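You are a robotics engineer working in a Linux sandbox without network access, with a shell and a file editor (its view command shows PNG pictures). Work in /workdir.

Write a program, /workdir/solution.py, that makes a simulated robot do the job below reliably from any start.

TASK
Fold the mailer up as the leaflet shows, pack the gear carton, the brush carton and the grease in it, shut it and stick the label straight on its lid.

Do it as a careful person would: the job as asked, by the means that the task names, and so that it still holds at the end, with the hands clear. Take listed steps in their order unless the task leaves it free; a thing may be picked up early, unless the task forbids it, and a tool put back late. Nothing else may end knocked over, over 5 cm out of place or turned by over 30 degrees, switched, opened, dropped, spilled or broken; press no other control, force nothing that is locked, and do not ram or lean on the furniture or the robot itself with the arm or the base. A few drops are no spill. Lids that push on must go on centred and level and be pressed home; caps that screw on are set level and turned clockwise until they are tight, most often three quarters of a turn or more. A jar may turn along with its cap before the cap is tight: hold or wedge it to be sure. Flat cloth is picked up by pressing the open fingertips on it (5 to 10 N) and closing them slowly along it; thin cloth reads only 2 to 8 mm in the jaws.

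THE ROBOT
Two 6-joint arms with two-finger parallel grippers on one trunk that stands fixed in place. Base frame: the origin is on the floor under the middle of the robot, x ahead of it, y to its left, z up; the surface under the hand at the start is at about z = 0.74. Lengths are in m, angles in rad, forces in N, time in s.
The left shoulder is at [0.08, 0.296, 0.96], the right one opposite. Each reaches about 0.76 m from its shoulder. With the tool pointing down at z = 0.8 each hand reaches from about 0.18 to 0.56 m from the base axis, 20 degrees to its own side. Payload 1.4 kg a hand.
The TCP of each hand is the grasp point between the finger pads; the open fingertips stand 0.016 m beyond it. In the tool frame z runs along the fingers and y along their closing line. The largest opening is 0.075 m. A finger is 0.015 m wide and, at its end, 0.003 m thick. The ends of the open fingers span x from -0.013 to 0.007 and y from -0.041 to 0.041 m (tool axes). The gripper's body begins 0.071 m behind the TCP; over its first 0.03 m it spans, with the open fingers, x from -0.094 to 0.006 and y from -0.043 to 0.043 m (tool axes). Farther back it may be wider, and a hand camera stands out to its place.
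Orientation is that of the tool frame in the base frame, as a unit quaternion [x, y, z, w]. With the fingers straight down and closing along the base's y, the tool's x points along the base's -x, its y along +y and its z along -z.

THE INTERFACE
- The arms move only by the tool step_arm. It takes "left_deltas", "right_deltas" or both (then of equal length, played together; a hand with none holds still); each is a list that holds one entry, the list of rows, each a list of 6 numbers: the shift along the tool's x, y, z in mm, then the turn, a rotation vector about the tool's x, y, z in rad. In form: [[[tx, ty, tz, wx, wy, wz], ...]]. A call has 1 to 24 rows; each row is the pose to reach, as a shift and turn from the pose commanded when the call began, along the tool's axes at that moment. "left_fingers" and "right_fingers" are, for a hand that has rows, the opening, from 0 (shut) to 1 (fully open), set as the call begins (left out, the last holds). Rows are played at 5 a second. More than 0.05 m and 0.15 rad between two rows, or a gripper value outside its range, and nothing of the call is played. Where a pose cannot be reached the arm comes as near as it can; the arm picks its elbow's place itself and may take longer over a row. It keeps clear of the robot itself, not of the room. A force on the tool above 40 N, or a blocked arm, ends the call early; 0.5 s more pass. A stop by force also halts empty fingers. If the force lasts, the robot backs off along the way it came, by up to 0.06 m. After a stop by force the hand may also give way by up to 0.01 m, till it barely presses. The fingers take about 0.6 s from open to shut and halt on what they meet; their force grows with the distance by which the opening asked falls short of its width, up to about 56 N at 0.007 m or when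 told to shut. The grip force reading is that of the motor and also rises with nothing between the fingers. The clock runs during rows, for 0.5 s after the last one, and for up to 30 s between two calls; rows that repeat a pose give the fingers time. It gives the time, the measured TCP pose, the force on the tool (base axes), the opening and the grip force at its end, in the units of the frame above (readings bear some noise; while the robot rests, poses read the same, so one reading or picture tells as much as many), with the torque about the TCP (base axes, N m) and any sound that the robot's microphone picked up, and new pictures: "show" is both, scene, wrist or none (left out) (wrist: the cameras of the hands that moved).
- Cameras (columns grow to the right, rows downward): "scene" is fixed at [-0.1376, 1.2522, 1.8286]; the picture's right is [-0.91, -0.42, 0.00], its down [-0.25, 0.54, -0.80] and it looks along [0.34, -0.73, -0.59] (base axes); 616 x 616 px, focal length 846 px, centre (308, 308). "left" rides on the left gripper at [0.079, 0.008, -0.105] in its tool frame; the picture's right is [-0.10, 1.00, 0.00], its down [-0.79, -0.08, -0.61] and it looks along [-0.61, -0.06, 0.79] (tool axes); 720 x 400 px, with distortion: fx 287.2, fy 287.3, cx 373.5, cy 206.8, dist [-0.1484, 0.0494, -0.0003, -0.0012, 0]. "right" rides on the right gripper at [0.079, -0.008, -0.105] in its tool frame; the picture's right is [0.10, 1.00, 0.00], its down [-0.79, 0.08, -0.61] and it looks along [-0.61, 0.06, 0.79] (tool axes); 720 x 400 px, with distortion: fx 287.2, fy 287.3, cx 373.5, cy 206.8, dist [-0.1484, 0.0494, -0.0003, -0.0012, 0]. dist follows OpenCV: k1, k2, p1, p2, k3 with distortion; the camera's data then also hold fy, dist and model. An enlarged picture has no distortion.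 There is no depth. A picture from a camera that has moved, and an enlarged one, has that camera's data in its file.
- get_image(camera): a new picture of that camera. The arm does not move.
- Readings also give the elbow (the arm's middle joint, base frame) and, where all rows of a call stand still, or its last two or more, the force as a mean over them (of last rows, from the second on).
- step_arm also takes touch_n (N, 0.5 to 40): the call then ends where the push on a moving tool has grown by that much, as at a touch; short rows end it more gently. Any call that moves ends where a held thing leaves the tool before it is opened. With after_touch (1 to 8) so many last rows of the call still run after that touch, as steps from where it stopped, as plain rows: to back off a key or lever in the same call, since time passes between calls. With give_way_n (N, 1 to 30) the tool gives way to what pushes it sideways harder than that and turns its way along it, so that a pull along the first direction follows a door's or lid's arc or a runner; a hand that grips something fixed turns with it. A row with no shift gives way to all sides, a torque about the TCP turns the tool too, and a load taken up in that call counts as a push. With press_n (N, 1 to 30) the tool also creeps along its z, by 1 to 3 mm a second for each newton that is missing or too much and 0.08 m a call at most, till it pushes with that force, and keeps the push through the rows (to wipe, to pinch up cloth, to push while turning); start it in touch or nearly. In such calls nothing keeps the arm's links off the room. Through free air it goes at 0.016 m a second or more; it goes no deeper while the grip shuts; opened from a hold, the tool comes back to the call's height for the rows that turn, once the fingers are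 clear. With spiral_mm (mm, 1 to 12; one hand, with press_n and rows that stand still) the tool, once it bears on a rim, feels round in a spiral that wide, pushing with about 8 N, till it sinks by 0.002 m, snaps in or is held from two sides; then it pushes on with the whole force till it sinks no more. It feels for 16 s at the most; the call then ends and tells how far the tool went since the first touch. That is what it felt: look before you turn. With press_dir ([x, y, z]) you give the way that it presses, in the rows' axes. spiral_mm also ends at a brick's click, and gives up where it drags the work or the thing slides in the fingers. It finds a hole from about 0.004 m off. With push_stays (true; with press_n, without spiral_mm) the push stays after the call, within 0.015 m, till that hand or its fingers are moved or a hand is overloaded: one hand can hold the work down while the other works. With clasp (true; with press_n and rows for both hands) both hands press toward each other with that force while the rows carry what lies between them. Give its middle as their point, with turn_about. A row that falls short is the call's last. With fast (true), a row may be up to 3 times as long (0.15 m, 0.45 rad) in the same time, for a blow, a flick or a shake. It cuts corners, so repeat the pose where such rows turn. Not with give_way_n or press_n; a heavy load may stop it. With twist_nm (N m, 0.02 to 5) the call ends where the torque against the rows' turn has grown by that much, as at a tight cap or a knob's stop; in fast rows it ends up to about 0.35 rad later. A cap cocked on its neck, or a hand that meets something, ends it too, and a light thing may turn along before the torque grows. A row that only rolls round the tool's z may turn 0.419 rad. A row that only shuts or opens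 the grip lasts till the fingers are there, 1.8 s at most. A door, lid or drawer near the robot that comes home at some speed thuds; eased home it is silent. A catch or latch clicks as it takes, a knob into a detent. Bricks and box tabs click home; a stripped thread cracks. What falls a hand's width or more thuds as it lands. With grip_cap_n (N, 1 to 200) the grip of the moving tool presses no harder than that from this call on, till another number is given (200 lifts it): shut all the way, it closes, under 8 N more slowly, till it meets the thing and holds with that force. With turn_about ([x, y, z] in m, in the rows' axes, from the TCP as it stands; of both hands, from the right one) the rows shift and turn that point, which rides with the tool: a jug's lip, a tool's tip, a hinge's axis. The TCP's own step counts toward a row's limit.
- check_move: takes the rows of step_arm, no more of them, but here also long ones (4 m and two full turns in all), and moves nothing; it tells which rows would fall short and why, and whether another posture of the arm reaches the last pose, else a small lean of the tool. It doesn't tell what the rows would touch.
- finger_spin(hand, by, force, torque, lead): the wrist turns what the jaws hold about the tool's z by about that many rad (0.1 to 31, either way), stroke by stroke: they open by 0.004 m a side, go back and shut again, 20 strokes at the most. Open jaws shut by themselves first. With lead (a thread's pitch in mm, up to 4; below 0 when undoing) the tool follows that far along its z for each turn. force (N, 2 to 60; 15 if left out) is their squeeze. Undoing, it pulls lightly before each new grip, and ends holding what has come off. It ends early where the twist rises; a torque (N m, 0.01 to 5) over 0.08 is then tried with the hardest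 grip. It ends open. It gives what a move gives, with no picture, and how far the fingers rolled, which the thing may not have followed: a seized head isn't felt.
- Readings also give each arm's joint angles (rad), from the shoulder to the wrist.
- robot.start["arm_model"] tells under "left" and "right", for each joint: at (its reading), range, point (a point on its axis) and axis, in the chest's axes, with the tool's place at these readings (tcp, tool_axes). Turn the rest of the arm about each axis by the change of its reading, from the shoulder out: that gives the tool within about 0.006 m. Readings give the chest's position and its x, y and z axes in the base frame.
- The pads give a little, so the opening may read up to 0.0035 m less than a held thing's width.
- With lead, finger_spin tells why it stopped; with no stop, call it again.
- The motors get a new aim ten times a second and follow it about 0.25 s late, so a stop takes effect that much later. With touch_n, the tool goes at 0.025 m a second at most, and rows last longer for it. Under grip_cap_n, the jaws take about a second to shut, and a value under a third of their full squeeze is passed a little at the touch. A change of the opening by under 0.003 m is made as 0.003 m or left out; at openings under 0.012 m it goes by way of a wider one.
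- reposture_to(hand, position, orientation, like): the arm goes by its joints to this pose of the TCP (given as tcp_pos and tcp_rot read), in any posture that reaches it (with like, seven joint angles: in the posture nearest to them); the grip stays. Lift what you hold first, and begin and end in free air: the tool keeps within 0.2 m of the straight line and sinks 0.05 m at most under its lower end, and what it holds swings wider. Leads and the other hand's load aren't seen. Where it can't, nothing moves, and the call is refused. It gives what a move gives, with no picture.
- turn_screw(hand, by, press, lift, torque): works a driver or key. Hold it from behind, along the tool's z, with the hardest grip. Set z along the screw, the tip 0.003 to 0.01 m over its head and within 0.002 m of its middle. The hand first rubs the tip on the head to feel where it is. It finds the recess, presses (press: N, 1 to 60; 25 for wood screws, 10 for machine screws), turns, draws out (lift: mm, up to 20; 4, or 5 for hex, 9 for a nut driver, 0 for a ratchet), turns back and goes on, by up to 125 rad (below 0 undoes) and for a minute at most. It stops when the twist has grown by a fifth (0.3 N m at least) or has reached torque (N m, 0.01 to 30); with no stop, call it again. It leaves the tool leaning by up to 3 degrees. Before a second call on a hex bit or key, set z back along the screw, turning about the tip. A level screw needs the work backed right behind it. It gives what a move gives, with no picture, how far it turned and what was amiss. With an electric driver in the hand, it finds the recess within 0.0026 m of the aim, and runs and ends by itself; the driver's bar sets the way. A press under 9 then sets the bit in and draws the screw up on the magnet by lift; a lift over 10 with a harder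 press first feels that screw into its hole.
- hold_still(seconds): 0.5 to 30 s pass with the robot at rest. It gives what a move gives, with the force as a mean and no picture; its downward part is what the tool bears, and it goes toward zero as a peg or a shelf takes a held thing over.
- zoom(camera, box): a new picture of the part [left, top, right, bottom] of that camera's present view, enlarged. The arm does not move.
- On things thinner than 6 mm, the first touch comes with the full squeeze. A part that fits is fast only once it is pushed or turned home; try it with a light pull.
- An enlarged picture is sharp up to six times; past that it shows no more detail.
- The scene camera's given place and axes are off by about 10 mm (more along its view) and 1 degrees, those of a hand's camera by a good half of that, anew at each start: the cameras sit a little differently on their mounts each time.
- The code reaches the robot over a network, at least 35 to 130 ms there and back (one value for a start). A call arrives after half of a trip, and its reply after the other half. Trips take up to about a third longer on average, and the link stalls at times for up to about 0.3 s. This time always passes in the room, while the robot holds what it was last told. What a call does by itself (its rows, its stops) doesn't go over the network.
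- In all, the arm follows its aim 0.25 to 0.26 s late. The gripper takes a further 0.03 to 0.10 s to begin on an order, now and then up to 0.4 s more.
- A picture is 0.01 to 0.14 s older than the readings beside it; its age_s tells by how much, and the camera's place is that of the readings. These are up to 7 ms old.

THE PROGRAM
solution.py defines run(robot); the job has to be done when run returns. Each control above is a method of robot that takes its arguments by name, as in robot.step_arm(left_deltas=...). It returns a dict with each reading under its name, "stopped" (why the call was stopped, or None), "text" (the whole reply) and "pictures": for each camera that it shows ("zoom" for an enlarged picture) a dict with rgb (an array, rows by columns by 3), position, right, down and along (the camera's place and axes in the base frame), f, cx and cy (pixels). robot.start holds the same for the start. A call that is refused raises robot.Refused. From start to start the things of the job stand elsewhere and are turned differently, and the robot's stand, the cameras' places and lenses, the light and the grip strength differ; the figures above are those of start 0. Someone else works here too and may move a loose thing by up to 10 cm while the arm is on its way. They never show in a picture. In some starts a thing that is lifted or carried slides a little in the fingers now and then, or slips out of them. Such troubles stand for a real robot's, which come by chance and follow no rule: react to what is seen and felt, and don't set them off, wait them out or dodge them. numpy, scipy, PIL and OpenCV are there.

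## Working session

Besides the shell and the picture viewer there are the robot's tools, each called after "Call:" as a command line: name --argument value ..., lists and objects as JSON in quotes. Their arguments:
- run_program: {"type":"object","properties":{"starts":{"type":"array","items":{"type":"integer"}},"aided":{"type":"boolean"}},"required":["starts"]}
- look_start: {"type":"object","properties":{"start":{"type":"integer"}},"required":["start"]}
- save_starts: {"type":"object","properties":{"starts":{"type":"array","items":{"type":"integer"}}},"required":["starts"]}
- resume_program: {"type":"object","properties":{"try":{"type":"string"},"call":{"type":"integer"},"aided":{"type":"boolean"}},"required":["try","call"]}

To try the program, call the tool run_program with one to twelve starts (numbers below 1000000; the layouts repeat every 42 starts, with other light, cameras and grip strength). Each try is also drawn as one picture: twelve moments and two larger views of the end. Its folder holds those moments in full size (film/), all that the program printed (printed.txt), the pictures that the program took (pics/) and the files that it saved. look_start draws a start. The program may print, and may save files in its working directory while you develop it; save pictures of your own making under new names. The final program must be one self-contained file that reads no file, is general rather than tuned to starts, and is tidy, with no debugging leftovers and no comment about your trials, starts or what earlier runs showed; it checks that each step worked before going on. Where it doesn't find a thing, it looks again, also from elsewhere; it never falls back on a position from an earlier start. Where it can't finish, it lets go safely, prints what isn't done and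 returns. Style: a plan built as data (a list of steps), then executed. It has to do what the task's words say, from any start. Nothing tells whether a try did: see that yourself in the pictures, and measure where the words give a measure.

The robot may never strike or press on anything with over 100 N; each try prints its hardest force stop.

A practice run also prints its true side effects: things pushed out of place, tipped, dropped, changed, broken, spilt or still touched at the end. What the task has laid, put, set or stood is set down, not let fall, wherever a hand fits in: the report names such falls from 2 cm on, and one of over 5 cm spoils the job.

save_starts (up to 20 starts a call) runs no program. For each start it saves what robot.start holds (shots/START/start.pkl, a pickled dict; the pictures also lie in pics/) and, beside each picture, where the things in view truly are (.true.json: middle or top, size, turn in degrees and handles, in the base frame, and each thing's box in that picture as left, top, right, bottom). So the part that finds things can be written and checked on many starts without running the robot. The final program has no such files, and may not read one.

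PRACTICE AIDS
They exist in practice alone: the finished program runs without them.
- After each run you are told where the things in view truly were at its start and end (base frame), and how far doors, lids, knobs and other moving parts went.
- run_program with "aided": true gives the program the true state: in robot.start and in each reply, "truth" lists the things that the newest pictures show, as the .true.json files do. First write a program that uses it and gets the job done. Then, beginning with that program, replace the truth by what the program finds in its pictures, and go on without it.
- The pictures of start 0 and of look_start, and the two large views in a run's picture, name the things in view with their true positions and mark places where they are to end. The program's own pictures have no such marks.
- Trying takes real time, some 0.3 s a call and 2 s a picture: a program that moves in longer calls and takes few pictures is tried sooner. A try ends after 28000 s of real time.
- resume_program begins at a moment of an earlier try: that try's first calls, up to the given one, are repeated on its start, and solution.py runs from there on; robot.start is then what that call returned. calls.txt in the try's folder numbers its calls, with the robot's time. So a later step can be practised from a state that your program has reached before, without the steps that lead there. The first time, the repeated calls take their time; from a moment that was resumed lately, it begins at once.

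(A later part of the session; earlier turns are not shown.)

```bash
cd /workdir; wc -l src/*.py dev/*.py | tail -80; cat src/a_math.py src/b_card.py
```

```text
   109 src/a_math.py
   102 src/b_card.py
   153 src/c_view.py
   278 src/d_arm.py
   114 src/e_calib.py
    47 src/f_hand.py
   127 src/g_fold.py
    40 src/h_walls.py
   120 src/i_sides.py
    21 src/j_pack.py
   118 src/k_lid.py
    53 src/l_label.py
    30 dev/base0.py
    38 dev/bot1.py
    23 dev/coll.py
    69 dev/dry.py
    13 dev/e1.py
    60 dev/e1_old.py
    25 dev/e2.py
    17 dev/e_tilt.py
    18 dev/geo.py
    66 dev/harness.py
    58 dev/job.py
    37 dev/k0.py
   109 dev/kin.py
    17 dev/lay.py
     6 dev/lib.py
    26 dev/lib0.py
    14 dev/mont.py
    13 dev/outl.py
    24 dev/rect.py
    10 dev/survey.py
    13 dev/t1.py
    11 dev/t10.py
    17 dev/t12.py
    14 dev/t13.py
    25 dev/t14.py
     8 dev/t15.py
    24 dev/t2.py
    84 dev/t3.py
    10 dev/t4.py
    14 dev/t5.py
    15 dev/t6.py
    20 dev/t7.py
    16 dev/t8.py
    15 dev/t9.py
    17 dev/tops.py
    26 dev/truth.py
    96 dev/vis0.py
  2380 total
import re
import time

import cv2
import numpy as np
from scipy.spatial.transform import Rotation

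MM = 1e-3
HANDS = ("left", "right")
UP = np.array([0.0, 0.0, 1.0])
BENCH = 0.74


# ---------------------------------------------------------------- poses

def turn(vector):
    """Rotation matrix of a rotation vector."""
    return cv2.Rodrigues(np.asarray(vector, float))[0]


def rotvec(matrix):
    return Rotation.from_matrix(matrix).as_rotvec()


def pose(position=(0, 0, 0), rotation=None):
    out = np.eye(4)
    out[:3, 3] = position
    if rotation is not None:
        out[:3, :3] = rotation
    return out


def inverse(frame):
    return pose(-frame[:3, :3].T @ frame[:3, 3], frame[:3, :3].T)


def apply(frame, points):
    return np.asarray(points, float) @ frame[:3, :3].T + frame[:3, 3]


def nudge(six):
    """Pose made of a shift and a rotation vector."""
    return pose(six[:3], turn(six[3:]))


def twist(frame):
    return np.r_[frame[:3, 3], rotvec(frame[:3, :3])]


def hinge(point, axis, angle):
    rotation = turn(np.asarray(axis, float) * angle)
    return pose(point - rotation @ point, rotation)


def blend(a, b, share):
    step = rotvec(a[:3, :3].T @ b[:3, :3])
    return pose(a[:3, 3] + share * (b[:3, 3] - a[:3, 3]), a[:3, :3] @ turn(step * share))


def unit(vector):
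    vector = np.asarray(vector, float)
    return vector / np.linalg.norm(vector, axis=-1, keepdims=True)


def flat_pose(x, y, yaw, z=0.0):
    return pose([x, y, z], turn(UP * yaw))


def heading(frame):
    return np.arctan2(frame[1, 0], frame[0, 0])


def wrap(angle, period=2 * np.pi):
    return (angle + period / 2) % period - period / 2


class Chain:
    """Kinematics of one arm in the base frame."""

    def __init__(self, model, chest):
        self.used = [k for k, axis in enumerate(model["axis"]) if np.any(axis)]
        self.axis = unit(np.array(model["axis"])[self.used] @ chest[:3, :3].T)
        self.point = apply(chest, np.array(model["point"])[self.used])
        self.at = np.array(model["at"])[self.used]
        self.low, self.high = np.array(model["range"])[self.used].T
        u, _, vt = np.linalg.svd(np.array(model["tool_axes"]).T)
        self.tool = chest @ pose(model["tcp"], u @ vt)

    def forward(self, q):
        """Tool pose, and a point on and the direction of each joint's axis."""
        frame, points, axes = np.eye(4), [], []
        for point, axis, angle in zip(self.point, self.axis, q - self.at):
            points.append(apply(frame, point))
            axes.append(frame[:3, :3] @ axis)
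            frame = frame @ hinge(point, axis, angle)
        return frame @ self.tool, np.array(points), np.array(axes)

    def solve(self, target, q):
        """Joint angles near q for a tool pose, and their distance from the joints' ends."""
        q = np.array(q, float)
        for _ in range(40):
            tool, points, axes = self.forward(q)
            error = np.r_[target[:3, 3] - tool[:3, 3], 0.2 * rotvec(target[:3, :3] @ tool[:3, :3].T)]
            if np.linalg.norm(error) < 2e-5:
                return q, min((q - self.low).min(), (self.high - q).min())
            jacobian = np.vstack([np.cross(axes, tool[:3, 3] - points).T, 0.2 * axes.T])
            step = np.linalg.solve(jacobian.T @ jacobian + 1e-5 * np.eye(6), jacobian.T @ error)
            q += step * min(1.0, 0.4 / np.abs(step).max())
        return q, -1.0


# ---------------------------------------------------------------- the mailer's cutting pattern
# Box frame: x to the box's right, y from its front to its back, z up, origin in the middle of the floor panel.

CARD = 2.8 * MM
HALF_LENGTH, HALF_DEPTH, WALL = 93.2, 56.5, 58.0


def _mirror(points, sx=1, sy=1):
    points = [(sx * x, sy * y) for x, y in points]
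    return points if sx * sy > 0 else points[::-1]


def _symmetric(right_half):
    return right_half + _mirror(right_half, sx=-1)


def _pattern():
    """name: (parent, point on the crease, crease axis, outline), in mm, outlines anticlockwise."""
    notch = [(9.3 * np.sin(a), -113.9 + 9.3 * np.cos(a)) for a in np.linspace(0.15, np.pi / 2, 5)]
    ear = [(90, 59.4), (136.8, 59.4), (141, 63.6), (141, 96.4), (116.6, 110.3), (90, 112)]
    outer = [(93.2, -56.5), (97.5, -57.5), (151.3, -57.5), (151.3, 57.5), (97.5, 57.5), (93.2, 56.5)]
    top = [(151.3, -53.5), (158.1, -53.2), (158.1, 53.2), (151.3, 53.5)]
    tabs = [(212.3, -50.5), (212.3, -40.2), (215.2, -38.5), (215.2, -20.5), (212.3, -18.6)]
    inner = [(158.1, -53.2)] + tabs + _mirror(tabs, sy=-1) + [(158.1, 53.2)]
    wing = [(82.2, 117.1), (89.2, 118.2), (97.9, 122), (106.3, 128.4), (114.5, 137.8), (122.6, 149.2),
            (130.5, 163.1), (130.5, 199.9), (82.2, 217.3)]
    tuck = [(77.2, 224.2), (77.2, 253.2), (75.8, 261.9), (70.8, 269.4), (63.7, 274.1), (54.5, 275.5)]
    panels = {
        "floor": (None, None, None, _symmetric([(93.2, -56.5), (93.2, 56.5)])),
        "front": ("floor", (0, -56.5), (-1, 0), _symmetric(notch + [(90, -113.9), (90, -56.5)])),
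        "back": ("floor", (0, 56.5), (1, 0), _symmetric([(90, 56.5), (90, 114.5)])),
        "lid": ("back", (0, 114.5), (1, 0), _symmetric([(82.2, 114.5), (82.2, 224.2)])),
        "tuck": ("lid", (0, 224.2), (1, 0), _symmetric(tuck)),
    }
    for s, side in ((1, "right"), (-1, "left")):
        axis = (0, -s)
        panels[side + " front ear"] = ("front", (90 * s, 0), axis, _mirror(ear, s, -1))
        panels[side + " back ear"] = ("back", (90 * s, 0), axis, _mirror(ear, s))
        panels[side + " outer"] = ("floor", (93.2 * s, 0), axis, _mirror(outer, s))
        panels[side + " top"] = (side + " outer", (151.3 * s, 0), axis, _mirror(top, s))
        panels[side + " inner"] = (side + " top", (158.1 * s, 0), axis, _mirror(inner, s))
        panels[side + " wing"] = ("lid", (82.2 * s, 0), axis, _mirror(wing, s))
    return panels


PANELS = _pattern()
CREASES = [name for name in PANELS if name != "floor"]
SLOTS = [_mirror([(83.8, 17.8), (88.3, 17.8), (88.3, 41.3), (83.8, 41.3)], sx, sy)
         for sx in (1, -1) for sy in (1, -1)]


def panel_frames(angles):
    """For crease angles in degrees: each panel's map from the flat pattern to the box frame."""
    frames = {"floor": np.eye(4)}
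    for name in CREASES:
        parent, point, axis, _ = PANELS[name]
        fold = hinge(np.r_[point, 0] * MM, np.r_[axis, 0], np.radians(angles.get(name, 0.0)))
        frames[name] = frames[parent] @ fold
    return frames


def _inside(outline, points):
    """Which of these 2-D points lie within the polygon."""
    a = np.asarray(outline, float)
    b = np.roll(a, -1, 0)
    x, y = points[:, :1], points[:, 1:2]
    rise = np.where(b[:, 1] == a[:, 1], 1e-9, b[:, 1] - a[:, 1])
    crossing = ((a[:, 1] > y) != (b[:, 1] > y)) & (x < a[:, 0] + (y - a[:, 1]) * (b[:, 0] - a[:, 0]) / rise)
    return crossing.sum(1) % 2 == 1


def _edge_samples(outline, spacing):
    """Points along a polygon and their outward normals."""
    a = np.asarray(outline, float)
    points, normals = [], []
    for p, q in zip(a, np.roll(a, -1, 0)):
        count = int(np.linalg.norm(q - p) / spacing)
        for k in range(count):
            points.append(p + (q - p) * (k + 0.5) / count)
            normals.append(unit([q[1] - p[1], p[0] - q[0]]))
    return np.reshape(points, (-1, 2)), np.reshape(normals, (-1, 2))


def _blank_rim(spacing=4.0):
    """The flat blank's free edges, slots included, on its upper face."""
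    points, normals = [], []
    for *_, outline in PANELS.values():
        p, n = _edge_samples(outline, spacing)
        free = ~np.any([_inside(other[3], p + gap * n) for other in PANELS.values() for gap in (1, 4, 7)], 0)
        points.append(p[free])
        normals.append(n[free])
    for slot in SLOTS:
        p, n = _edge_samples(slot, spacing)
        points.append(p)
        normals.append(-n)
    points, normals = np.vstack(points), np.vstack(normals)
    return np.c_[points * MM, np.full(len(points), CARD / 2)], np.c_[normals, np.zeros(len(points))]


RIM_POINTS, RIM_NORMALS = _blank_rim()
```

```bash
cd /workdir; cat src/c_view.py src/d_arm.py
```

```text
# ---------------------------------------------------------------- pictures

class View:
    """One picture with its lens; frame is the camera's pose (x right, y down, z along)."""

    def __init__(self, picture):
        self.rgb = np.asarray(picture["rgb"])
        self.f = np.array([picture["f"], picture.get("fy", picture["f"])], float)
        self.centre = np.array([picture["cx"], picture["cy"]], float) - 0.5
        self.dist = np.asarray(picture.get("dist", np.zeros(5)), float)
        u, _, vt = np.linalg.svd(np.array([picture["right"], picture["down"], picture["along"]]).T)
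        self.frame = pose(picture["position"], u @ vt)
        self.smooth = cv2.GaussianBlur(self.rgb.astype(np.float32), (0, 0), 0.6)

    def pixels(self, local):
        """Pixels of points given in the camera's axes; nan where the lens can't see them."""
        xy = local[..., :2] / np.maximum(local[..., 2:], 1e-3)
        x, y = xy[..., 0], xy[..., 1]
        r2 = x * x + y * y
        k1, k2, p1, p2, k3 = self.dist
        gain = 1 + r2 * (k1 + r2 * (k2 + r2 * k3))
        bent = np.stack([x * gain + 2 * p1 * x * y + p2 * (r2 + 2 * x * x),
                         y * gain + 2 * p2 * x * y + p1 * (r2 + 2 * y * y)], -1)
        return np.where((local[..., 2:] > 0.02) & (r2[..., None] < 4), bent * self.f + self.centre, np.nan)

    def project(self, points, frame=None):
        return self.pixels(apply(inverse(self.frame if frame is None else frame), points))

    def rays(self, pixels):
        """Directions of these pixels in the camera's axes."""
        lens = np.array([[self.f[0], 0, self.centre[0]], [0, self.f[1], self.centre[1]], [0, 0, 1]])
        stop = (cv2.TERM_CRITERIA_COUNT, 30, 0)
        xy = cv2.undistortPointsIter(np.reshape(pixels, (-1, 1, 2)).astype(float), lens, self.dist, None, None, stop)
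        return np.c_[xy.reshape(-1, 2), np.ones(len(xy))]

    def holds(self, pixels, margin=2):
        rows, columns = self.rgb.shape[:2]
        u, v = np.nan_to_num(pixels[..., 0], nan=-99), np.nan_to_num(pixels[..., 1], nan=-99)
        return (u > margin) & (u < columns - 1 - margin) & (v > margin) & (v < rows - 1 - margin)

    def colours(self, pixels):
        """Colours at a 2-D array of pixels."""
        grid = np.nan_to_num(pixels, nan=-99).astype(np.float32)
        return cv2.remap(self.smooth, grid[..., 0], grid[..., 1], cv2.INTER_LINEAR)


def is_card(rgb):
    r, g, b = np.moveaxis(rgb, -1, 0)
    return (r > 1.03 * g) & (r < 1.6 * g) & (g > 1.08 * b) & (r > 1.22 * b) & (r < 2.6 * b) & (r > 45)


def is_bench(rgb):
    r, g, b = np.moveaxis(rgb, -1, 0)
    return (g > 1.12 * r) & (g > 0.98 * b)


def find_rim(view, frame, reach):
    """Matches of the flat blank's rim for a camera pose in the box frame: points, image normals, found pixels."""
    at = view.project(RIM_POINTS, frame)
    tangent = view.project(RIM_POINTS + np.cross(UP, RIM_NORMALS) * MM, frame) - at
    seen = view.holds(at, 4) & np.isfinite(tangent).all(1)
    if seen.sum() < 10:
        return np.zeros((0, 3)), np.zeros((0, 2)), np.zeros((0, 2))
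    at, tangent = at[seen], unit(tangent[seen])
    normal = np.c_[-tangent[:, 1], tangent[:, 0]]
    steps = np.arange(-reach - 3, reach + 3.01, 0.5)
    strip = view.colours(at[:, None] + steps[None, :, None] * normal[:, None])
    red = strip[..., 0]
    drop = np.zeros_like(red)
    drop[:, 1:-1] = red[:, :-2] - red[:, 2:]
    card, bench = is_card(strip), is_bench(strip)
    fits = np.zeros_like(card)
    fits[:, 6:-6] = card[:, 2:-10] & (bench[:, 10:-2] | bench[:, 12:] | bench[:, 8:-4])
    score = drop * fits * (1 - 0.5 * np.abs(steps) / (reach + 3))
    best = score.argmax(1).clip(1, len(steps) - 2)
    k = np.arange(len(at))
    before, peak, after = drop[k, best - 1], drop[k, best], drop[k, best + 1]
    good = (score[k, best] > 5) & (peak >= before) & (peak >= after)
    offset = steps[best] + 0.25 * (before - after) / np.minimum(before - 2 * peak + after, -1e-3)
    return RIM_POINTS[seen][good], normal[good], (at + offset[:, None] * normal)[good]


def fit_camera(view, frame, reaches=(8, 4, 2, 2)):
    """The camera's pose in the box frame from the flat blank's rim: pose, covariance, quality."""
    for reach in reaches:
        points, normal, found = find_rim(view, frame, reach)
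        if len(points) < 30:
            return frame, None, 0.0
        for _ in range(4):
            def misfit(six):
                return np.nan_to_num(((view.project(points, frame @ nudge(six)) - found) * normal).sum(1))
            r = misfit(np.zeros(6))
            jacobian = np.stack([(misfit(e * 1e-5) - r) / 1e-5 for e in np.eye(6)], 1)
            weighted = jacobian.T / (1 + (r / max(reach / 4, 0.4)) ** 2) / 0.4 ** 2
            damping = np.diag([1e4] * 3 + [1e3] * 3) * reach ** 2
            frame = frame @ nudge(-np.linalg.solve(weighted @ jacobian + damping, weighted @ r))
    return frame, np.linalg.inv(weighted @ jacobian + np.eye(6)), float((np.abs(r) < 0.6).sum())


def top_view(view, frame, z, origin, shape, cell):
    """The picture laid on the level plane at height z; rows run along y, columns along x."""
    rows, columns = np.indices(shape)
    points = np.stack([origin[0] + columns * cell, origin[1] + rows * cell, np.full(shape, z)], -1)
    at = view.project(points, frame)
    return view.colours(at), view.holds(at)


def search_blank(view, frame, keep=3):
    """Likely poses of the flat blank on the bench, best first."""
    cell, half = 0.008, 42
    origin = np.array([-0.25, -0.75])
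    rgb, seen = top_view(view, frame, BENCH, origin, (190, 160), cell)
    card, bench = (is_card(rgb) & seen).astype(np.float32), (is_bench(rgb) & seen).astype(np.float32)
    found = []
    for yaw in np.radians(np.arange(0, 360, 5)):
        shape = np.zeros((2 * half + 1,) * 2, np.uint8)
        for *_, outline in PANELS.values():
            corners = np.array(outline) * MM @ turn(UP * yaw)[:2, :2].T / cell + half
            cv2.fillPoly(shape, [np.round(corners * 16).astype(np.int32)], 1, shift=4)
        ring = cv2.dilate(shape, np.ones((7, 7), np.uint8)) - shape
        score = cv2.matchTemplate(card - bench, shape - ring.astype(np.float32), cv2.TM_CCORR)
        _, top, _, (column, row) = cv2.minMaxLoc(score)
        found.append((top, yaw, origin + (np.array([column, row]) + half) * cell))
    chosen = []
    for top, yaw, place in sorted(found, key=lambda f: -f[0]):
        if top > 300 and all(abs(wrap(yaw - heading(other))) > 0.15 for other in chosen):
            chosen.append(flat_pose(*place, yaw, BENCH + CARD / 2))
    return chosen[:keep]


def lock_on_blank(view, frame, blank=None):
    """Camera pose in the box frame, from a guess of the blank's pose or else by search; None if it isn't seen."""
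    best = (None, None, 0.0)
    if blank is not None:
        best = fit_camera(view, inverse(blank) @ frame, (12, 8, 4, 2, 2))
    if not rim_agrees(view, *best):
        for guess in search_blank(view, frame):
            fit = fit_camera(view, inverse(guess) @ frame, (20, 15, 12, 8, 4, 2, 2))
            best = max(best, fit, key=lambda f: f[2])
    return best[:2] if rim_agrees(view, *best) else None


def rim_agrees(view, frame, covariance, quality):
    """Whether a fit explains nearly all of the rim that is in the open."""
    if covariance is None or quality < 70:
        return False
    inner = view.project(RIM_POINTS - 0.004 * RIM_NORMALS, frame)
    outer = view.project(RIM_POINTS + 0.004 * RIM_NORMALS, frame)
    seen = view.holds(inner) & view.holds(outer)
    inner, outer = view.colours(inner[None])[0], view.colours(outer[None])[0]
    return quality > 0.6 * (seen & (is_card(inner) | is_bench(inner)) & (is_card(outer) | is_bench(outer))).sum()


# ---------------------------------------------------------------- the arms and their errors
# The motors' readings miss the real hand by millimetres and degrees. Each arm gets a model of that:
# joint offsets, sag, small shifts of each joint's axis and of the camera, fitted to pictures of the blank.

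TIP = pose([-0.001, 0, 0.016])
DEG = np.pi / 180
ERROR_MEAN = np.r_[np.zeros(6), np.array([0, 0.03, 0.015, 0.28, 0.46, 0]) * DEG,
                   0, 0, -0.002, 0, -0.85 * DEG, 0, np.zeros(36)]
ERROR_SPREAD = np.r_[0.01, 0.01, 0.012, 0.06, 0.035, 0.045, np.array([1e-3, 0.02, 0.02, 0.06, 0.08, 1e-3]) * DEG,
                     0.014, 0.005, 0.003, 0.004, 0.005, 0.01,
                     np.ravel([[shift * MM] * 3 + [6e-4] * 3 for shift in (0.3, 1.8, 2.2, 0.5, 0.6)]),
                     [0.0045] * 3, [0.004] * 3]
PLAY = np.array([0, 0, 0, 0.1, 0.07, 0]) * DEG
STIFFNESS = np.array([80.0, 80, 80, 10, 10, 10])
FRICTION = np.array([0.13, 0.23, 0.18, 0.1, 0.25, 0.18]) * DEG
NO_PUSH = np.zeros(3)


class Failed(Exception):
    """A step did not work out."""


class Arm:
    def __init__(self, name, start):
        self.name = name
        self.side = 1 if name == "left" else -1
        chest = pose(start["chest position"], turn(rotvec(np.array(start["chest axes"]).T)))
        self.chain = Chain(start["arm_model"][name], chest)
        self.real = Chain(start["arm_model"][name], chest)
        self.take_reading(start)
        self.mount = inverse(self.read) @ View(start["pictures"][name]).frame
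        self.set_errors(ERROR_MEAN.copy())
        self.resync()

    def take_reading(self, reply):
        rotation = Rotation.from_quat(reply[self.name + "_tcp_rot"]).as_matrix()
        self.read = pose(reply[self.name + "_tcp_pos"], rotation)
        self.q = self.chain.solve(self.read, np.array(reply[self.name + "_joint angles"])[self.chain.used])[0]
        self.width = reply[self.name + "_gripper_width"]

    def resync(self):
        """Take the present pose for the commanded one."""
        self.command, self.q_command, self.q_aim, self.lead = self.read, self.q, self.q, np.zeros(6)
        self.aim, self.push = self.tip, NO_PUSH

    def set_errors(self, errors):
        self.errors = errors
        frame = np.eye(4)
        for k, (point, axis) in enumerate(zip(self.chain.point, self.chain.axis)):
            frame = frame @ pose(point) @ nudge(errors[12 + 6 * k:18 + 6 * k]) @ pose(-point)
            self.real.point[k], self.real.axis[k] = apply(frame, point), frame[:3, :3] @ axis
            frame = frame @ hinge(point, axis, errors[k])
        self.real.tool = frame @ self.chain.tool @ TIP
        self.camera = inverse(TIP) @ self.mount @ nudge(errors[-6:])

    def weight_torques(self, q):
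        tool, points, axes = self.chain.forward(q)
        centres = [(points[k] + points[k + 1]) / 2 for k in (1, 2, 3)] + [points[5], apply(tool, [-0.04, 0, -0.1])]
        torques = np.zeros(6)
        for k, (centre, mass) in enumerate(zip(centres, (1.2, 1.0, 0.45, 0.4, 0.7)), 2):
            lever = centre - points[:k]
            torques[:k] -= 9.81 * mass * (axes[:k, 0] * lever[:, 1] - axes[:k, 1] * lever[:, 0])
        return torques

    def sag(self, q):
        torques = self.weight_torques(q)
        return self.errors[6:12] * torques + PLAY * np.tanh(torques / 0.05)

    def tip_at(self, q):
        """Real pose of the fingertips' middle for these joint readings."""
        return self.real.forward(q + self.sag(q))[0]

    @property
    def strain(self):
        """The joints' torques against what the hand touches."""
        return STIFFNESS * (self.q_command - self.lead - self.q)

    @property
    def tip(self):
        return self.tip_at(self.q - self.errors[6:12] * self.strain)

    def levers(self, q):
        """Joint torques for each newton at the fingertips."""
        tool, points, axes = self.chain.forward(q)
        return np.cross(axes, apply(tool, TIP[:3, 3]) - points)

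    @property
    def force(self):
        """The force with which the fingertips push, from the joints' give."""
        weights = 1 / (STIFFNESS * FRICTION.clip(0.2 * DEG))
        return np.linalg.lstsq(self.levers(self.q) * weights[:, None], self.strain * weights, rcond=None)[0]

    def joints_for(self, tip, near):
        """Joint readings that bring the real fingertips to this pose, and their margin to the joints' ends."""
        q, margin = self.real.solve(tip, near)
        return q - self.sag(q), margin

    def order(self, q, push):
        """The tool pose to command next, leading the joints by their friction and by their give under the push."""
        self.lead = np.clip(self.lead + 2 * (q - self.q_aim), -FRICTION, FRICTION)
        self.q_aim, self.aim, self.push = q, self.tip_at(q), push
        self.q_command = q + self.lead + (1 / STIFFNESS + self.errors[6:12]) * (self.levers(q) @ push)
        self.command = self.chain.forward(self.q_command)[0]
        return self.command

    def camera_model(self, q):
        """The real camera pose, with its derivatives (in its own axes) by the errors and by the joints."""
        tip, points, axes = self.real.forward(q + self.sag(q))
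        frame = tip @ self.camera
        back, lever = frame[:3, :3].T, frame[:3, 3] - points
        joints = np.vstack([back @ np.cross(axes, lever).T, back @ axes.T])
        columns = [joints, joints * self.weight_torques(q)]
        link = np.eye(3)
        for k in range(6):
            columns.append(np.block([[back @ link, back @ np.cross(link.T, lever[k]).T],
                                     [np.zeros((3, 3)), back @ link]]))
            link = turn(axes[k] * (q[k] - self.chain.at[k] + self.errors[k])) @ link
        return frame, np.hstack(columns + [np.eye(6)]), joints


class Survey:
    """Fits both arms' errors, the scene camera's pose and the blank's places to all sightings of the flat blank."""

    def __init__(self, arms, scene_frame):
        self.arms, self.given = arms, scene_frame
        self.scene_error = np.zeros(6)
        self.places, self.sightings = [], []

    @property
    def scene(self):
        return self.given @ nudge(self.scene_error)

    def blank(self, index=-1):
        return flat_pose(*self.places[index], BENCH + CARD / 2)

    def new_place(self, frame):
        self.places.append(np.r_[frame[:2, 3], heading(frame)])

    def add(self, camera, in_box, covariance):
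        q = self.arms[camera].q.copy() if camera in HANDS else None
        self.sightings.append((camera, q, len(self.places) - 1, in_box, covariance))

    def solve(self, rounds=3):
        n = len(ERROR_MEAN)
        slots = {"left": slice(0, n), "right": slice(n, 2 * n), "scene": slice(2 * n, 2 * n + 6)}
        spread = np.r_[ERROR_SPREAD, ERROR_SPREAD, [0.01] * 3, [0.012] * 3, np.ones(3 * len(self.places))]
        for _ in range(rounds):
            x = np.r_[self.arms["left"].errors, self.arms["right"].errors, self.scene_error, np.ravel(self.places)]
            normal = np.diag(spread ** -2)
            pull = normal @ (np.r_[ERROR_MEAN, ERROR_MEAN, np.zeros(6), np.ravel(self.places)] - x)
            for camera, q, place, in_box, covariance in self.sightings:
                jacobian = np.zeros((6, len(x)))
                noise = covariance + np.diag([3e-4] * 3 + [6e-4] * 3) ** 2
                if camera == "scene":
                    frame, jacobian[:, slots[camera]] = self.scene, np.eye(6)
                else:
                    frame, jacobian[:, slots[camera]], joints = self.arms[camera].camera_model(q)
                    noise = noise + (joints * (np.array([1.6, 0.4, 0.1, 0.7, 0.4, 0.3]) * 1e-3) ** 2) @ joints.T
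                blank, back = self.blank(place), frame[:3, :3].T
                first = 2 * n + 6 + 3 * place
                jacobian[:3, first:first + 2] = -back[:, :2]
                jacobian[:, first + 2] = -np.r_[back @ np.cross(UP, frame[:3, 3] - blank[:3, 3]), back @ UP]
                error = twist(inverse(frame) @ blank @ in_box)
                weight = np.linalg.inv(noise)
                if len(self.sightings) > 8 and np.linalg.norm(error[:3]) < 0.015:
                    weight /= 1 + error @ weight @ error / 40
                normal += jacobian.T @ weight @ jacobian
                pull += jacobian.T @ weight @ error
            x += np.linalg.solve(normal, pull)
            for name in HANDS:
                self.arms[name].set_errors(x[slots[name]])
            self.scene_error, self.places = x[slots["scene"]], list(x[2 * n + 6:].reshape(-1, 3))
        self.covariance = np.linalg.inv(normal)
        for arm in self.arms.values():
            arm.aim = arm.tip_at(arm.q_aim)


def tool_axes(facing, lean=0.0, towards=0.0):
    """Fingers down with the camera looking to the heading facing, then the tips leant out to a heading (degrees)."""
    upright = turn(UP * facing * DEG) @ np.diag([-1.0, 1.0, -1.0])
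    return turn(np.array([np.sin(towards * DEG), -np.cos(towards * DEG), 0]) * lean * DEG) @ upright


def waypoints(path):
    """A path as a list of (pose, push)."""
    return [point if isinstance(point, tuple) else (point, NO_PUSH)
            for point in (path if isinstance(path, list) else [path])]


class Rig:
    """The robot, driven by real fingertip poses."""

    def __init__(self, robot):
        self.robot = robot
        self.arms = {name: Arm(name, robot.start) for name in HANDS}
        self.reply, self.clicks = robot.start, 0

    def note(self, reply):
        self.reply = reply
        self.clicks += reply["text"].count("click")
        for arm in self.arms.values():
            arm.take_reading(reply)
        return reply

    def look(self, camera):
        return View(self.robot.get_image(camera=camera)["pictures"][camera])

    def zoom(self, camera, box):
        return View(self.robot.zoom(camera=camera, box=[int(v) for v in box])["pictures"]["zoom"])

    def rows(self, paths, pace):
        """Each hand's joints and push, row by row; raises Failed where a row can't be reached."""
        paths = {name: waypoints(path) for name, path in paths.items()}
        last = {name: (self.arms[name].aim, self.arms[name].push) for name in paths}
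        joints = {name: self.arms[name].q_aim for name in paths}
        rows = []
        for k in range(max(len(path) for path in paths.values())):
            goal = {name: path[min(k, len(path) - 1)] for name, path in paths.items()}
            count = 1
            for name in paths:
                step = twist(inverse(last[name][0]) @ goal[name][0])
                needs = (np.linalg.norm(step[:3]) / pace, np.linalg.norm(step[3:]) / min(0.11, 10 * pace),
                         np.linalg.norm(goal[name][1] - last[name][1]) / 2.5)
                count = max(count, int(np.ceil(max(needs) - 0.05)))
            for share in np.arange(1, count + 1) / count:
                row = {}
                for name in paths:
                    (a, push_a), (b, push_b) = last[name], goal[name]
                    joints[name], margin = self.arms[name].joints_for(blend(a, b, share), joints[name])
                    if margin < 0.03:
                        raise Failed(f"the {name} hand can't reach {np.round(b[:3, 3], 3)}")
                    row[name] = joints[name], push_a + share * (push_b - push_a)
                rows.append(row)
            last = goal
        return rows

    def move(self, paths, pace=0.03, fingers=None, rest=1, carrying=False, **options):
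        """Follow lists of fingertip poses, each with a push if need be, at pace metres a row.
        Card that brushes both fingers passes for a held thing; unless carrying, its leaving stops nothing."""
        rows, brushes = self.rows(paths, pace), 4
        rows += [rows[-1]] * rest
        for name, width in (fingers or {}).items():
            options[name + "_fingers"] = float(np.clip(width / 0.075, 0, 1))
        while rows:
            size = int(np.ceil(len(rows) / np.ceil(len(rows) / 24)))
            for name in rows[0]:
                arm = self.arms[name]
                origin = inverse(arm.command)
                deltas = [twist(origin @ arm.order(*row[name])) for row in rows[:size]]
                options[name + "_deltas"] = [np.round(np.array(deltas) / [MM, MM, MM, 1, 1, 1], 5).tolist()]
            reply = self.note(self.robot.step_arm(**options))
            stop = reply["stopped"] or ("a hand fell short of its path" if "out of reach" in reply["text"] else "")
            if stop:
                idle = {name: (arm.aim, arm.push) for name, arm in self.arms.items() if name not in paths}
                for arm in self.arms.values():
                    arm.resync()
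                row = re.search(r"row (\d+)", stop)
                if carrying or not row or "left the tool" not in stop or not brushes:
                    raise Failed(stop)
                size, brushes = max(int(row.group(1)) - 1, 0), brushes - 1
                goal = {name: (self.arms[name].tip_at(q), push) for name, (q, push) in rows[size].items()}
                self.move({**goal, **idle}, 0.02, rest=0)
            rows = rows[size:]
        return reply

    def wait(self, seconds):
        self.note(self.robot.hold_still(seconds=seconds))

    def settle(self, name, target, within=0.7 * MM, tries=4):
        """Bring a free hand onto the target in spite of the joints' friction."""
        arm = self.arms[name]
        for _ in range(tries):
            miss = target[:3, 3] - arm.tip[:3, 3]
            if np.linalg.norm(miss) < within:
                break
            self.move({name: pose(arm.aim[:3, 3] + miss, target[:3, :3])}, 0.004)
```

```bash
cd /workdir; cat src/e_calib.py src/f_hand.py src/g_fold.py
```

```text
# ---------------------------------------------------------------- getting to know the arms

def hand_hull(width=0.0):
    """Corner points of the hand in the fingertip frame."""
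    points = []
    for s in (1, -1):
        for x0, x1, thick, z in ((-5, 6, 2.5, 0), (-36, 8, 6, -30), (-52, 8, 14, -48), (-95, 8, 24, -66),
                                 (-95, 8, 24, -87)):
            points += [(x, s * (width / MM / 2 + thick), z) for x in (x0, x1)]
        points += [(x, s * 45, z) for x in (-95, 8) for z in (-87, -117)]
        points += [(x, s * 28, z) for x in (62, 100) for z in (-103, -143)]
        points += [(x, s * 35, -240) for x in (-80, -10)]
    return np.array(points) * MM


def park_pose(arm):
    return pose([0.25, 0.40 * arm.side, 0.95], tool_axes(-20 * arm.side))


def reachable(rig, name, path):
    try:
        rig.rows({name: path}, 0.04)
    except Failed:
        return False
    return True


def sight_blank(rig, survey, camera):
    """Take a picture and, if it shows the flat blank, add it to the survey."""
    view = rig.look(camera)
    frame = survey.scene if camera == "scene" else rig.arms[camera].tip @ rig.arms[camera].camera
    found = lock_on_blank(view, frame, survey.blank())
    if found:
        survey.add(camera, *found)
    return found is not None


def viewing_poses(arm, blank):
    """Varied poses of a hand from which its camera sees much of the blank, with their joints."""
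    random = np.random.default_rng(0)
    rim, hull, found = apply(blank, RIM_POINTS), hand_hull(), []
    for _ in range(1500):
        place = random.uniform([0.24, -0.08, 0.83], [0.52, 0.26, 0.90]) * [1, arm.side, 1]
        radial = np.degrees(np.arctan2(*(place - arm.chain.point[0])[1::-1]))
        axes = tool_axes(radial + random.uniform(-100, 100), random.uniform(0, 50), radial + random.uniform(-140, 140))
        tip = pose(place, axes)
        local = apply(inverse(tip @ arm.camera), rim)
        x, y = (local[:, :2] / np.maximum(local[:, 2:], 1e-3)).T
        seen = (np.abs(x) < 1.3) & (y > -0.7) & (y < 0.55) & (np.abs(x) > 0.6 * y)
        corners = apply(tip, hull)
        if seen.mean() > 0.55 and corners[:, 2].min() > 0.825 and corners[:, 0].max() < 0.58 \
                and corners[:, 0].min() > 0.17:
            q, margin = arm.joints_for(tip, arm.q)
            if margin > 0.15:
                found.append((tip, q))
        if len(found) == 90:
            break
    return found


def calibrate(rig, survey, name, pictures):
    """Look at the blank from the poses that tell most about this arm's errors."""
    arm = rig.arms[name]
    first = HANDS.index(name) * len(ERROR_MEAN)
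    candidates = viewing_poses(arm, survey.blank())
    noise = np.array([6e-4] * 3 + [1.5e-3] * 3)
    slopes = [arm.camera_model(q)[1] / noise[:, None] for _, q in candidates]
    while pictures and candidates:
        covariance = survey.covariance[first:, first:][:len(ERROR_MEAN), :len(ERROR_MEAN)]
        gains = [np.linalg.slogdet(np.eye(6) + s @ covariance @ s.T)[1] for s in slopes]
        for k in np.argsort(gains)[::-1]:
            tip = candidates[k][0]
            middle = blend(arm.aim, tip, 0.5)
            middle[2, 3] += max(0.0, 0.85 - apply(middle, hand_hull())[:, 2].min())
            if reachable(rig, name, [middle, tip]):
                break
        else:
            return
        del candidates[k], slopes[k]
        rig.move({name: [middle, tip]}, 0.04, {name: 0.0}, rest=2)
        if sight_blank(rig, survey, name):
            survey.solve()
            pictures -= 1


def park(rig, names=HANDS):
    """Lift the hands and take them to their sides."""
    paths = {}
    for name in names:
        arm = rig.arms[name]
        goal = park_pose(arm)
        for rise in (0.90, 0.87, 0.84, 0.0):
            lifted = arm.aim.copy()
            lifted[2, 3] = max(lifted[2, 3], rise)
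            paths[name] = [lifted, goal]
            if reachable(rig, name, paths[name]):
                break
    rig.move(paths, 0.04)


def first_survey(rig):
    """Find the blank in the first pictures."""
    views = {camera: View(picture) for camera, picture in rig.robot.start["pictures"].items()}
    survey = Survey(rig.arms, views["scene"].frame)
    for camera, view in sorted(views.items(), key=lambda item: item[0] != "scene"):
        found = lock_on_blank(view, view.frame)
        if found:
            if not survey.places:
                survey.new_place(view.frame @ inverse(found[0]))
            survey.add(camera, *found)
    survey.solve()
    return survey


# ---------------------------------------------------------------- hand poses at the box
# Places are in mm in the box frame, z above the bench. Side 1 is as written, side -1 its mirror image.

CREASE_MOMENT = 0.8
WORKER = {1: "right", -1: "left"}
HOLDER = {1: "left", -1: "right"}
SECTIONS = np.array([(0, -5, 6, 2.5), (30, -36, 8, 6), (48, -52, 8, 14), (66, -95, 8, 24), (87, -95, 8, 24)])


def finger_points(width=0.0):
    """Points on both fingers in the fingertip frame."""
    points = []
    for up in np.r_[0:30:1.5, 30:88:4]:
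        x0, x1, thick = (np.interp(up, SECTIONS[:, 0], SECTIONS[:, k]) for k in (1, 2, 3))
        points += [(x, s * (width / MM / 2 + y), -up) for x in np.linspace(x0, x1, 4) for y in (0, thick) for s in (1, -1)]
    return np.array(points) * MM


def hand_axes(side, facing, pitch=0.0, roll=0.0):
    """Tool axes in the box frame. Facing 0 looks to the back, 90 to the left; pitch leans the fingertips
    the way the hand faces, roll to the left of that."""
    upright = turn(UP * (90 + side * facing) * DEG) @ np.diag([-1.0, 1.0, -1.0])
    return upright @ turn([-side * roll * DEG, 0, 0]) @ turn([0, -pitch * DEG, 0])


def hand_at(side, x, y, z, axes, point=(0, 0)):
    """Fingertip pose in the box frame that puts this point of the fingertips at the place."""
    place = np.array([side * x, y, z]) * MM - UP * CARD / 2
    return pose(place, hand_axes(side, *axes)) @ pose([-point[0] * MM, -side * point[1] * MM, 0])


def behind(frame, panel, side, spot, edge, axes):
    """Fingertip pose at which the shut fingers touch a panel's outer face. The tips aim at a spot of the flat
    pattern, or nearer to the edge beyond it where the edge would else meet the fingers high up."""
    for x, y in np.linspace(spot, edge, 30):
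        tip = pose(apply(frame, [side * x * MM, y * MM, 0]), hand_axes(side, *axes))
        points = apply(inverse(frame) @ tip, SHUT_FINGERS)
        depth = np.where(_inside(PANELS[panel][3], points[:, :2] / MM), points[:, 2], -1.0)
        if SHUT_FINGERS[depth.argmax(), 2] > -23 * MM:
            break
    tip[:3, 3] -= frame[:3, 2] * (depth.max() + CARD / 2)
    return tip


SHUT_FINGERS = finger_points()


# ---------------------------------------------------------------- folding

BRIDGE = (-90, 32, 0)
CORNER = (6, 0)


class Move:
    """Paths of the hands in the box frame, with the pace and the options to play them by."""

    def __init__(self, paths, pace=0.03, fingers=None, dwell=0.0, exact=False, firm=False, **options):
        self.paths = {name: waypoints(path) for name, path in paths.items()}
        self.pace, self.fingers, self.dwell, self.options = pace, fingers, dwell, options
        self.exact, self.firm = exact, firm


def to_world(job, path):
    """A path of poses, or poses with pushes, from the box frame to the base frame."""
    return [(job.box @ tip, job.box[:3, :3] @ push) for tip, push in waypoints(path)]


def go(job, paths, pace=0.03, fingers=None, **options):
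    return job.rig.move({name: to_world(job, path) for name, path in paths.items()}, pace, fingers, **options)


def play(job, moves):
    for move in moves:
        go(job, move.paths, move.pace, move.fingers, **move.options)
        if move.exact:
            for name, path in move.paths.items():
                finish_push(job, name, *path[-1])
        if move.firm:
            for name in move.paths:
                arm = job.rig.arms[name]
                if np.linalg.norm((arm.aim - arm.tip)[:3, 3]) > 0.012:
                    raise Failed(f"the {name} hand slid off")
        if move.dwell:
            job.rig.wait(move.dwell)
        job.rep('.', *move.paths)


def finish_push(job, name, tip, push):
    """Get the fingers right to the end of a push."""
    arm, way, aim = job.rig.arms[name], unit(push), tip
    for _ in range(3):
        short = (tip - inverse(job.box) @ arm.tip)[:3, 3] @ way
        if abs(short) < 0.8 * MM:
            break
        aim = pose(np.clip(short, -0.006, 0.006) * way) @ aim
        go(job, {name: (aim, push)})


def raised(tip, rise):
    return pose(tip[:3, 3] + UP * rise * MM, tip[:3, :3])


def shifted(tip, side, x, y, z):
    return pose(np.array([side * x, y, z]) * MM) @ tip


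def press(newtons):
    return np.array([0.0, 0.0, -newtons])


def slack(path):
    return [tip for tip, _ in path]


def spring_back(peak):
    return 0.6 * (peak - 8)


def grip_bridge(job, name, side, x):
    """Pinch the card between two slots, with the fingertips' corners in the slots."""
    arm = job.rig.arms[name]
    down = hand_at(side, x + 0.8, 0, 2, BRIDGE, CORNER)
    go(job, {name: [raised(down, 70), raised(down, 8)]}, fingers={name: 0.055})
    offset = np.zeros(3)
    for _ in range(3):
        aim = pose(offset) @ down
        go(job, {name: [raised(aim, 6), aim, (aim, press(6))]}, 0.005)
        miss = (down - inverse(job.box) @ arm.tip)[:3, 3] * [1, 1, 0]
        job.rep('bridge', name)
        if abs(miss[0]) < 1.5 * MM:
            break
        offset += miss
    go(job, {name: (aim, press(6))}, fingers={name: 0.0}, grip_cap_n=35, rest=8)
    job.rep('pinched', name)
    if not 0.031 < arm.width < 0.037:
        raise Failed("the fingers missed the slots")
    job.grip = hand_at(side, x + 0.8, 0, 0.5, BRIDGE, CORNER)
    go(job, {name: job.grip})


def tilted(y, angle):
    """The box tilted about a line on the bench that runs across it."""
    return hinge(np.array([0, y * MM, -CARD / 2]), [1, 0, 0], angle * DEG)


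def arc(angles, crease, side, contact, first, last, force=0.0, grip=0.0):
    """Path that folds a crease from one angle to another by pushing on a panel.
    While the panel is low, a push toward the crease keeps its edge from sliding down the finger."""
    panel, spot, edge, stances = contact
    path = []
    for angle in np.linspace(first, last, int(np.ceil(abs(last - first) / 8)) + 1):
        frame = panel_frames({**angles, crease: angle})[panel]
        axes = [np.interp(angle, list(stances), values) for values in zip(*stances.values())]
        inward = np.cross(frame[:3, :3] @ np.r_[PANELS[crease][2], 0], frame[:3, 2])
        push = force * frame[:3, 2] + grip * max(np.cos(angle * DEG), 0) * inward
        path.append((behind(frame, panel, side, spot, edge, axes), push))
    return path


def bear_down(name, tip, newtons):
    """Build up a press in stages, so that a hand that finds nothing under it doesn't run far."""
    return [Move({name: (tip, press(force))}, 0.006, firm=True) for force in np.linspace(5, newtons, 1 + round(newtons / 10))]


def hold_down(name, tip, width, newtons=15):
    """Pin the card to the bench with both fingertips."""
    return [Move({name: [raised(tip, 80), raised(tip, 8)]}, fingers={name: width * MM}, grip_cap_n=200),
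            Move({name: tip}, 0.006, rest=0)] + bear_down(name, tip, newtons)


def lift_off(name, tip, rise=80):
    return [Move({name: [tip, raised(tip, 8)]}, 0.006), Move({name: raised(tip, rise)})]
```

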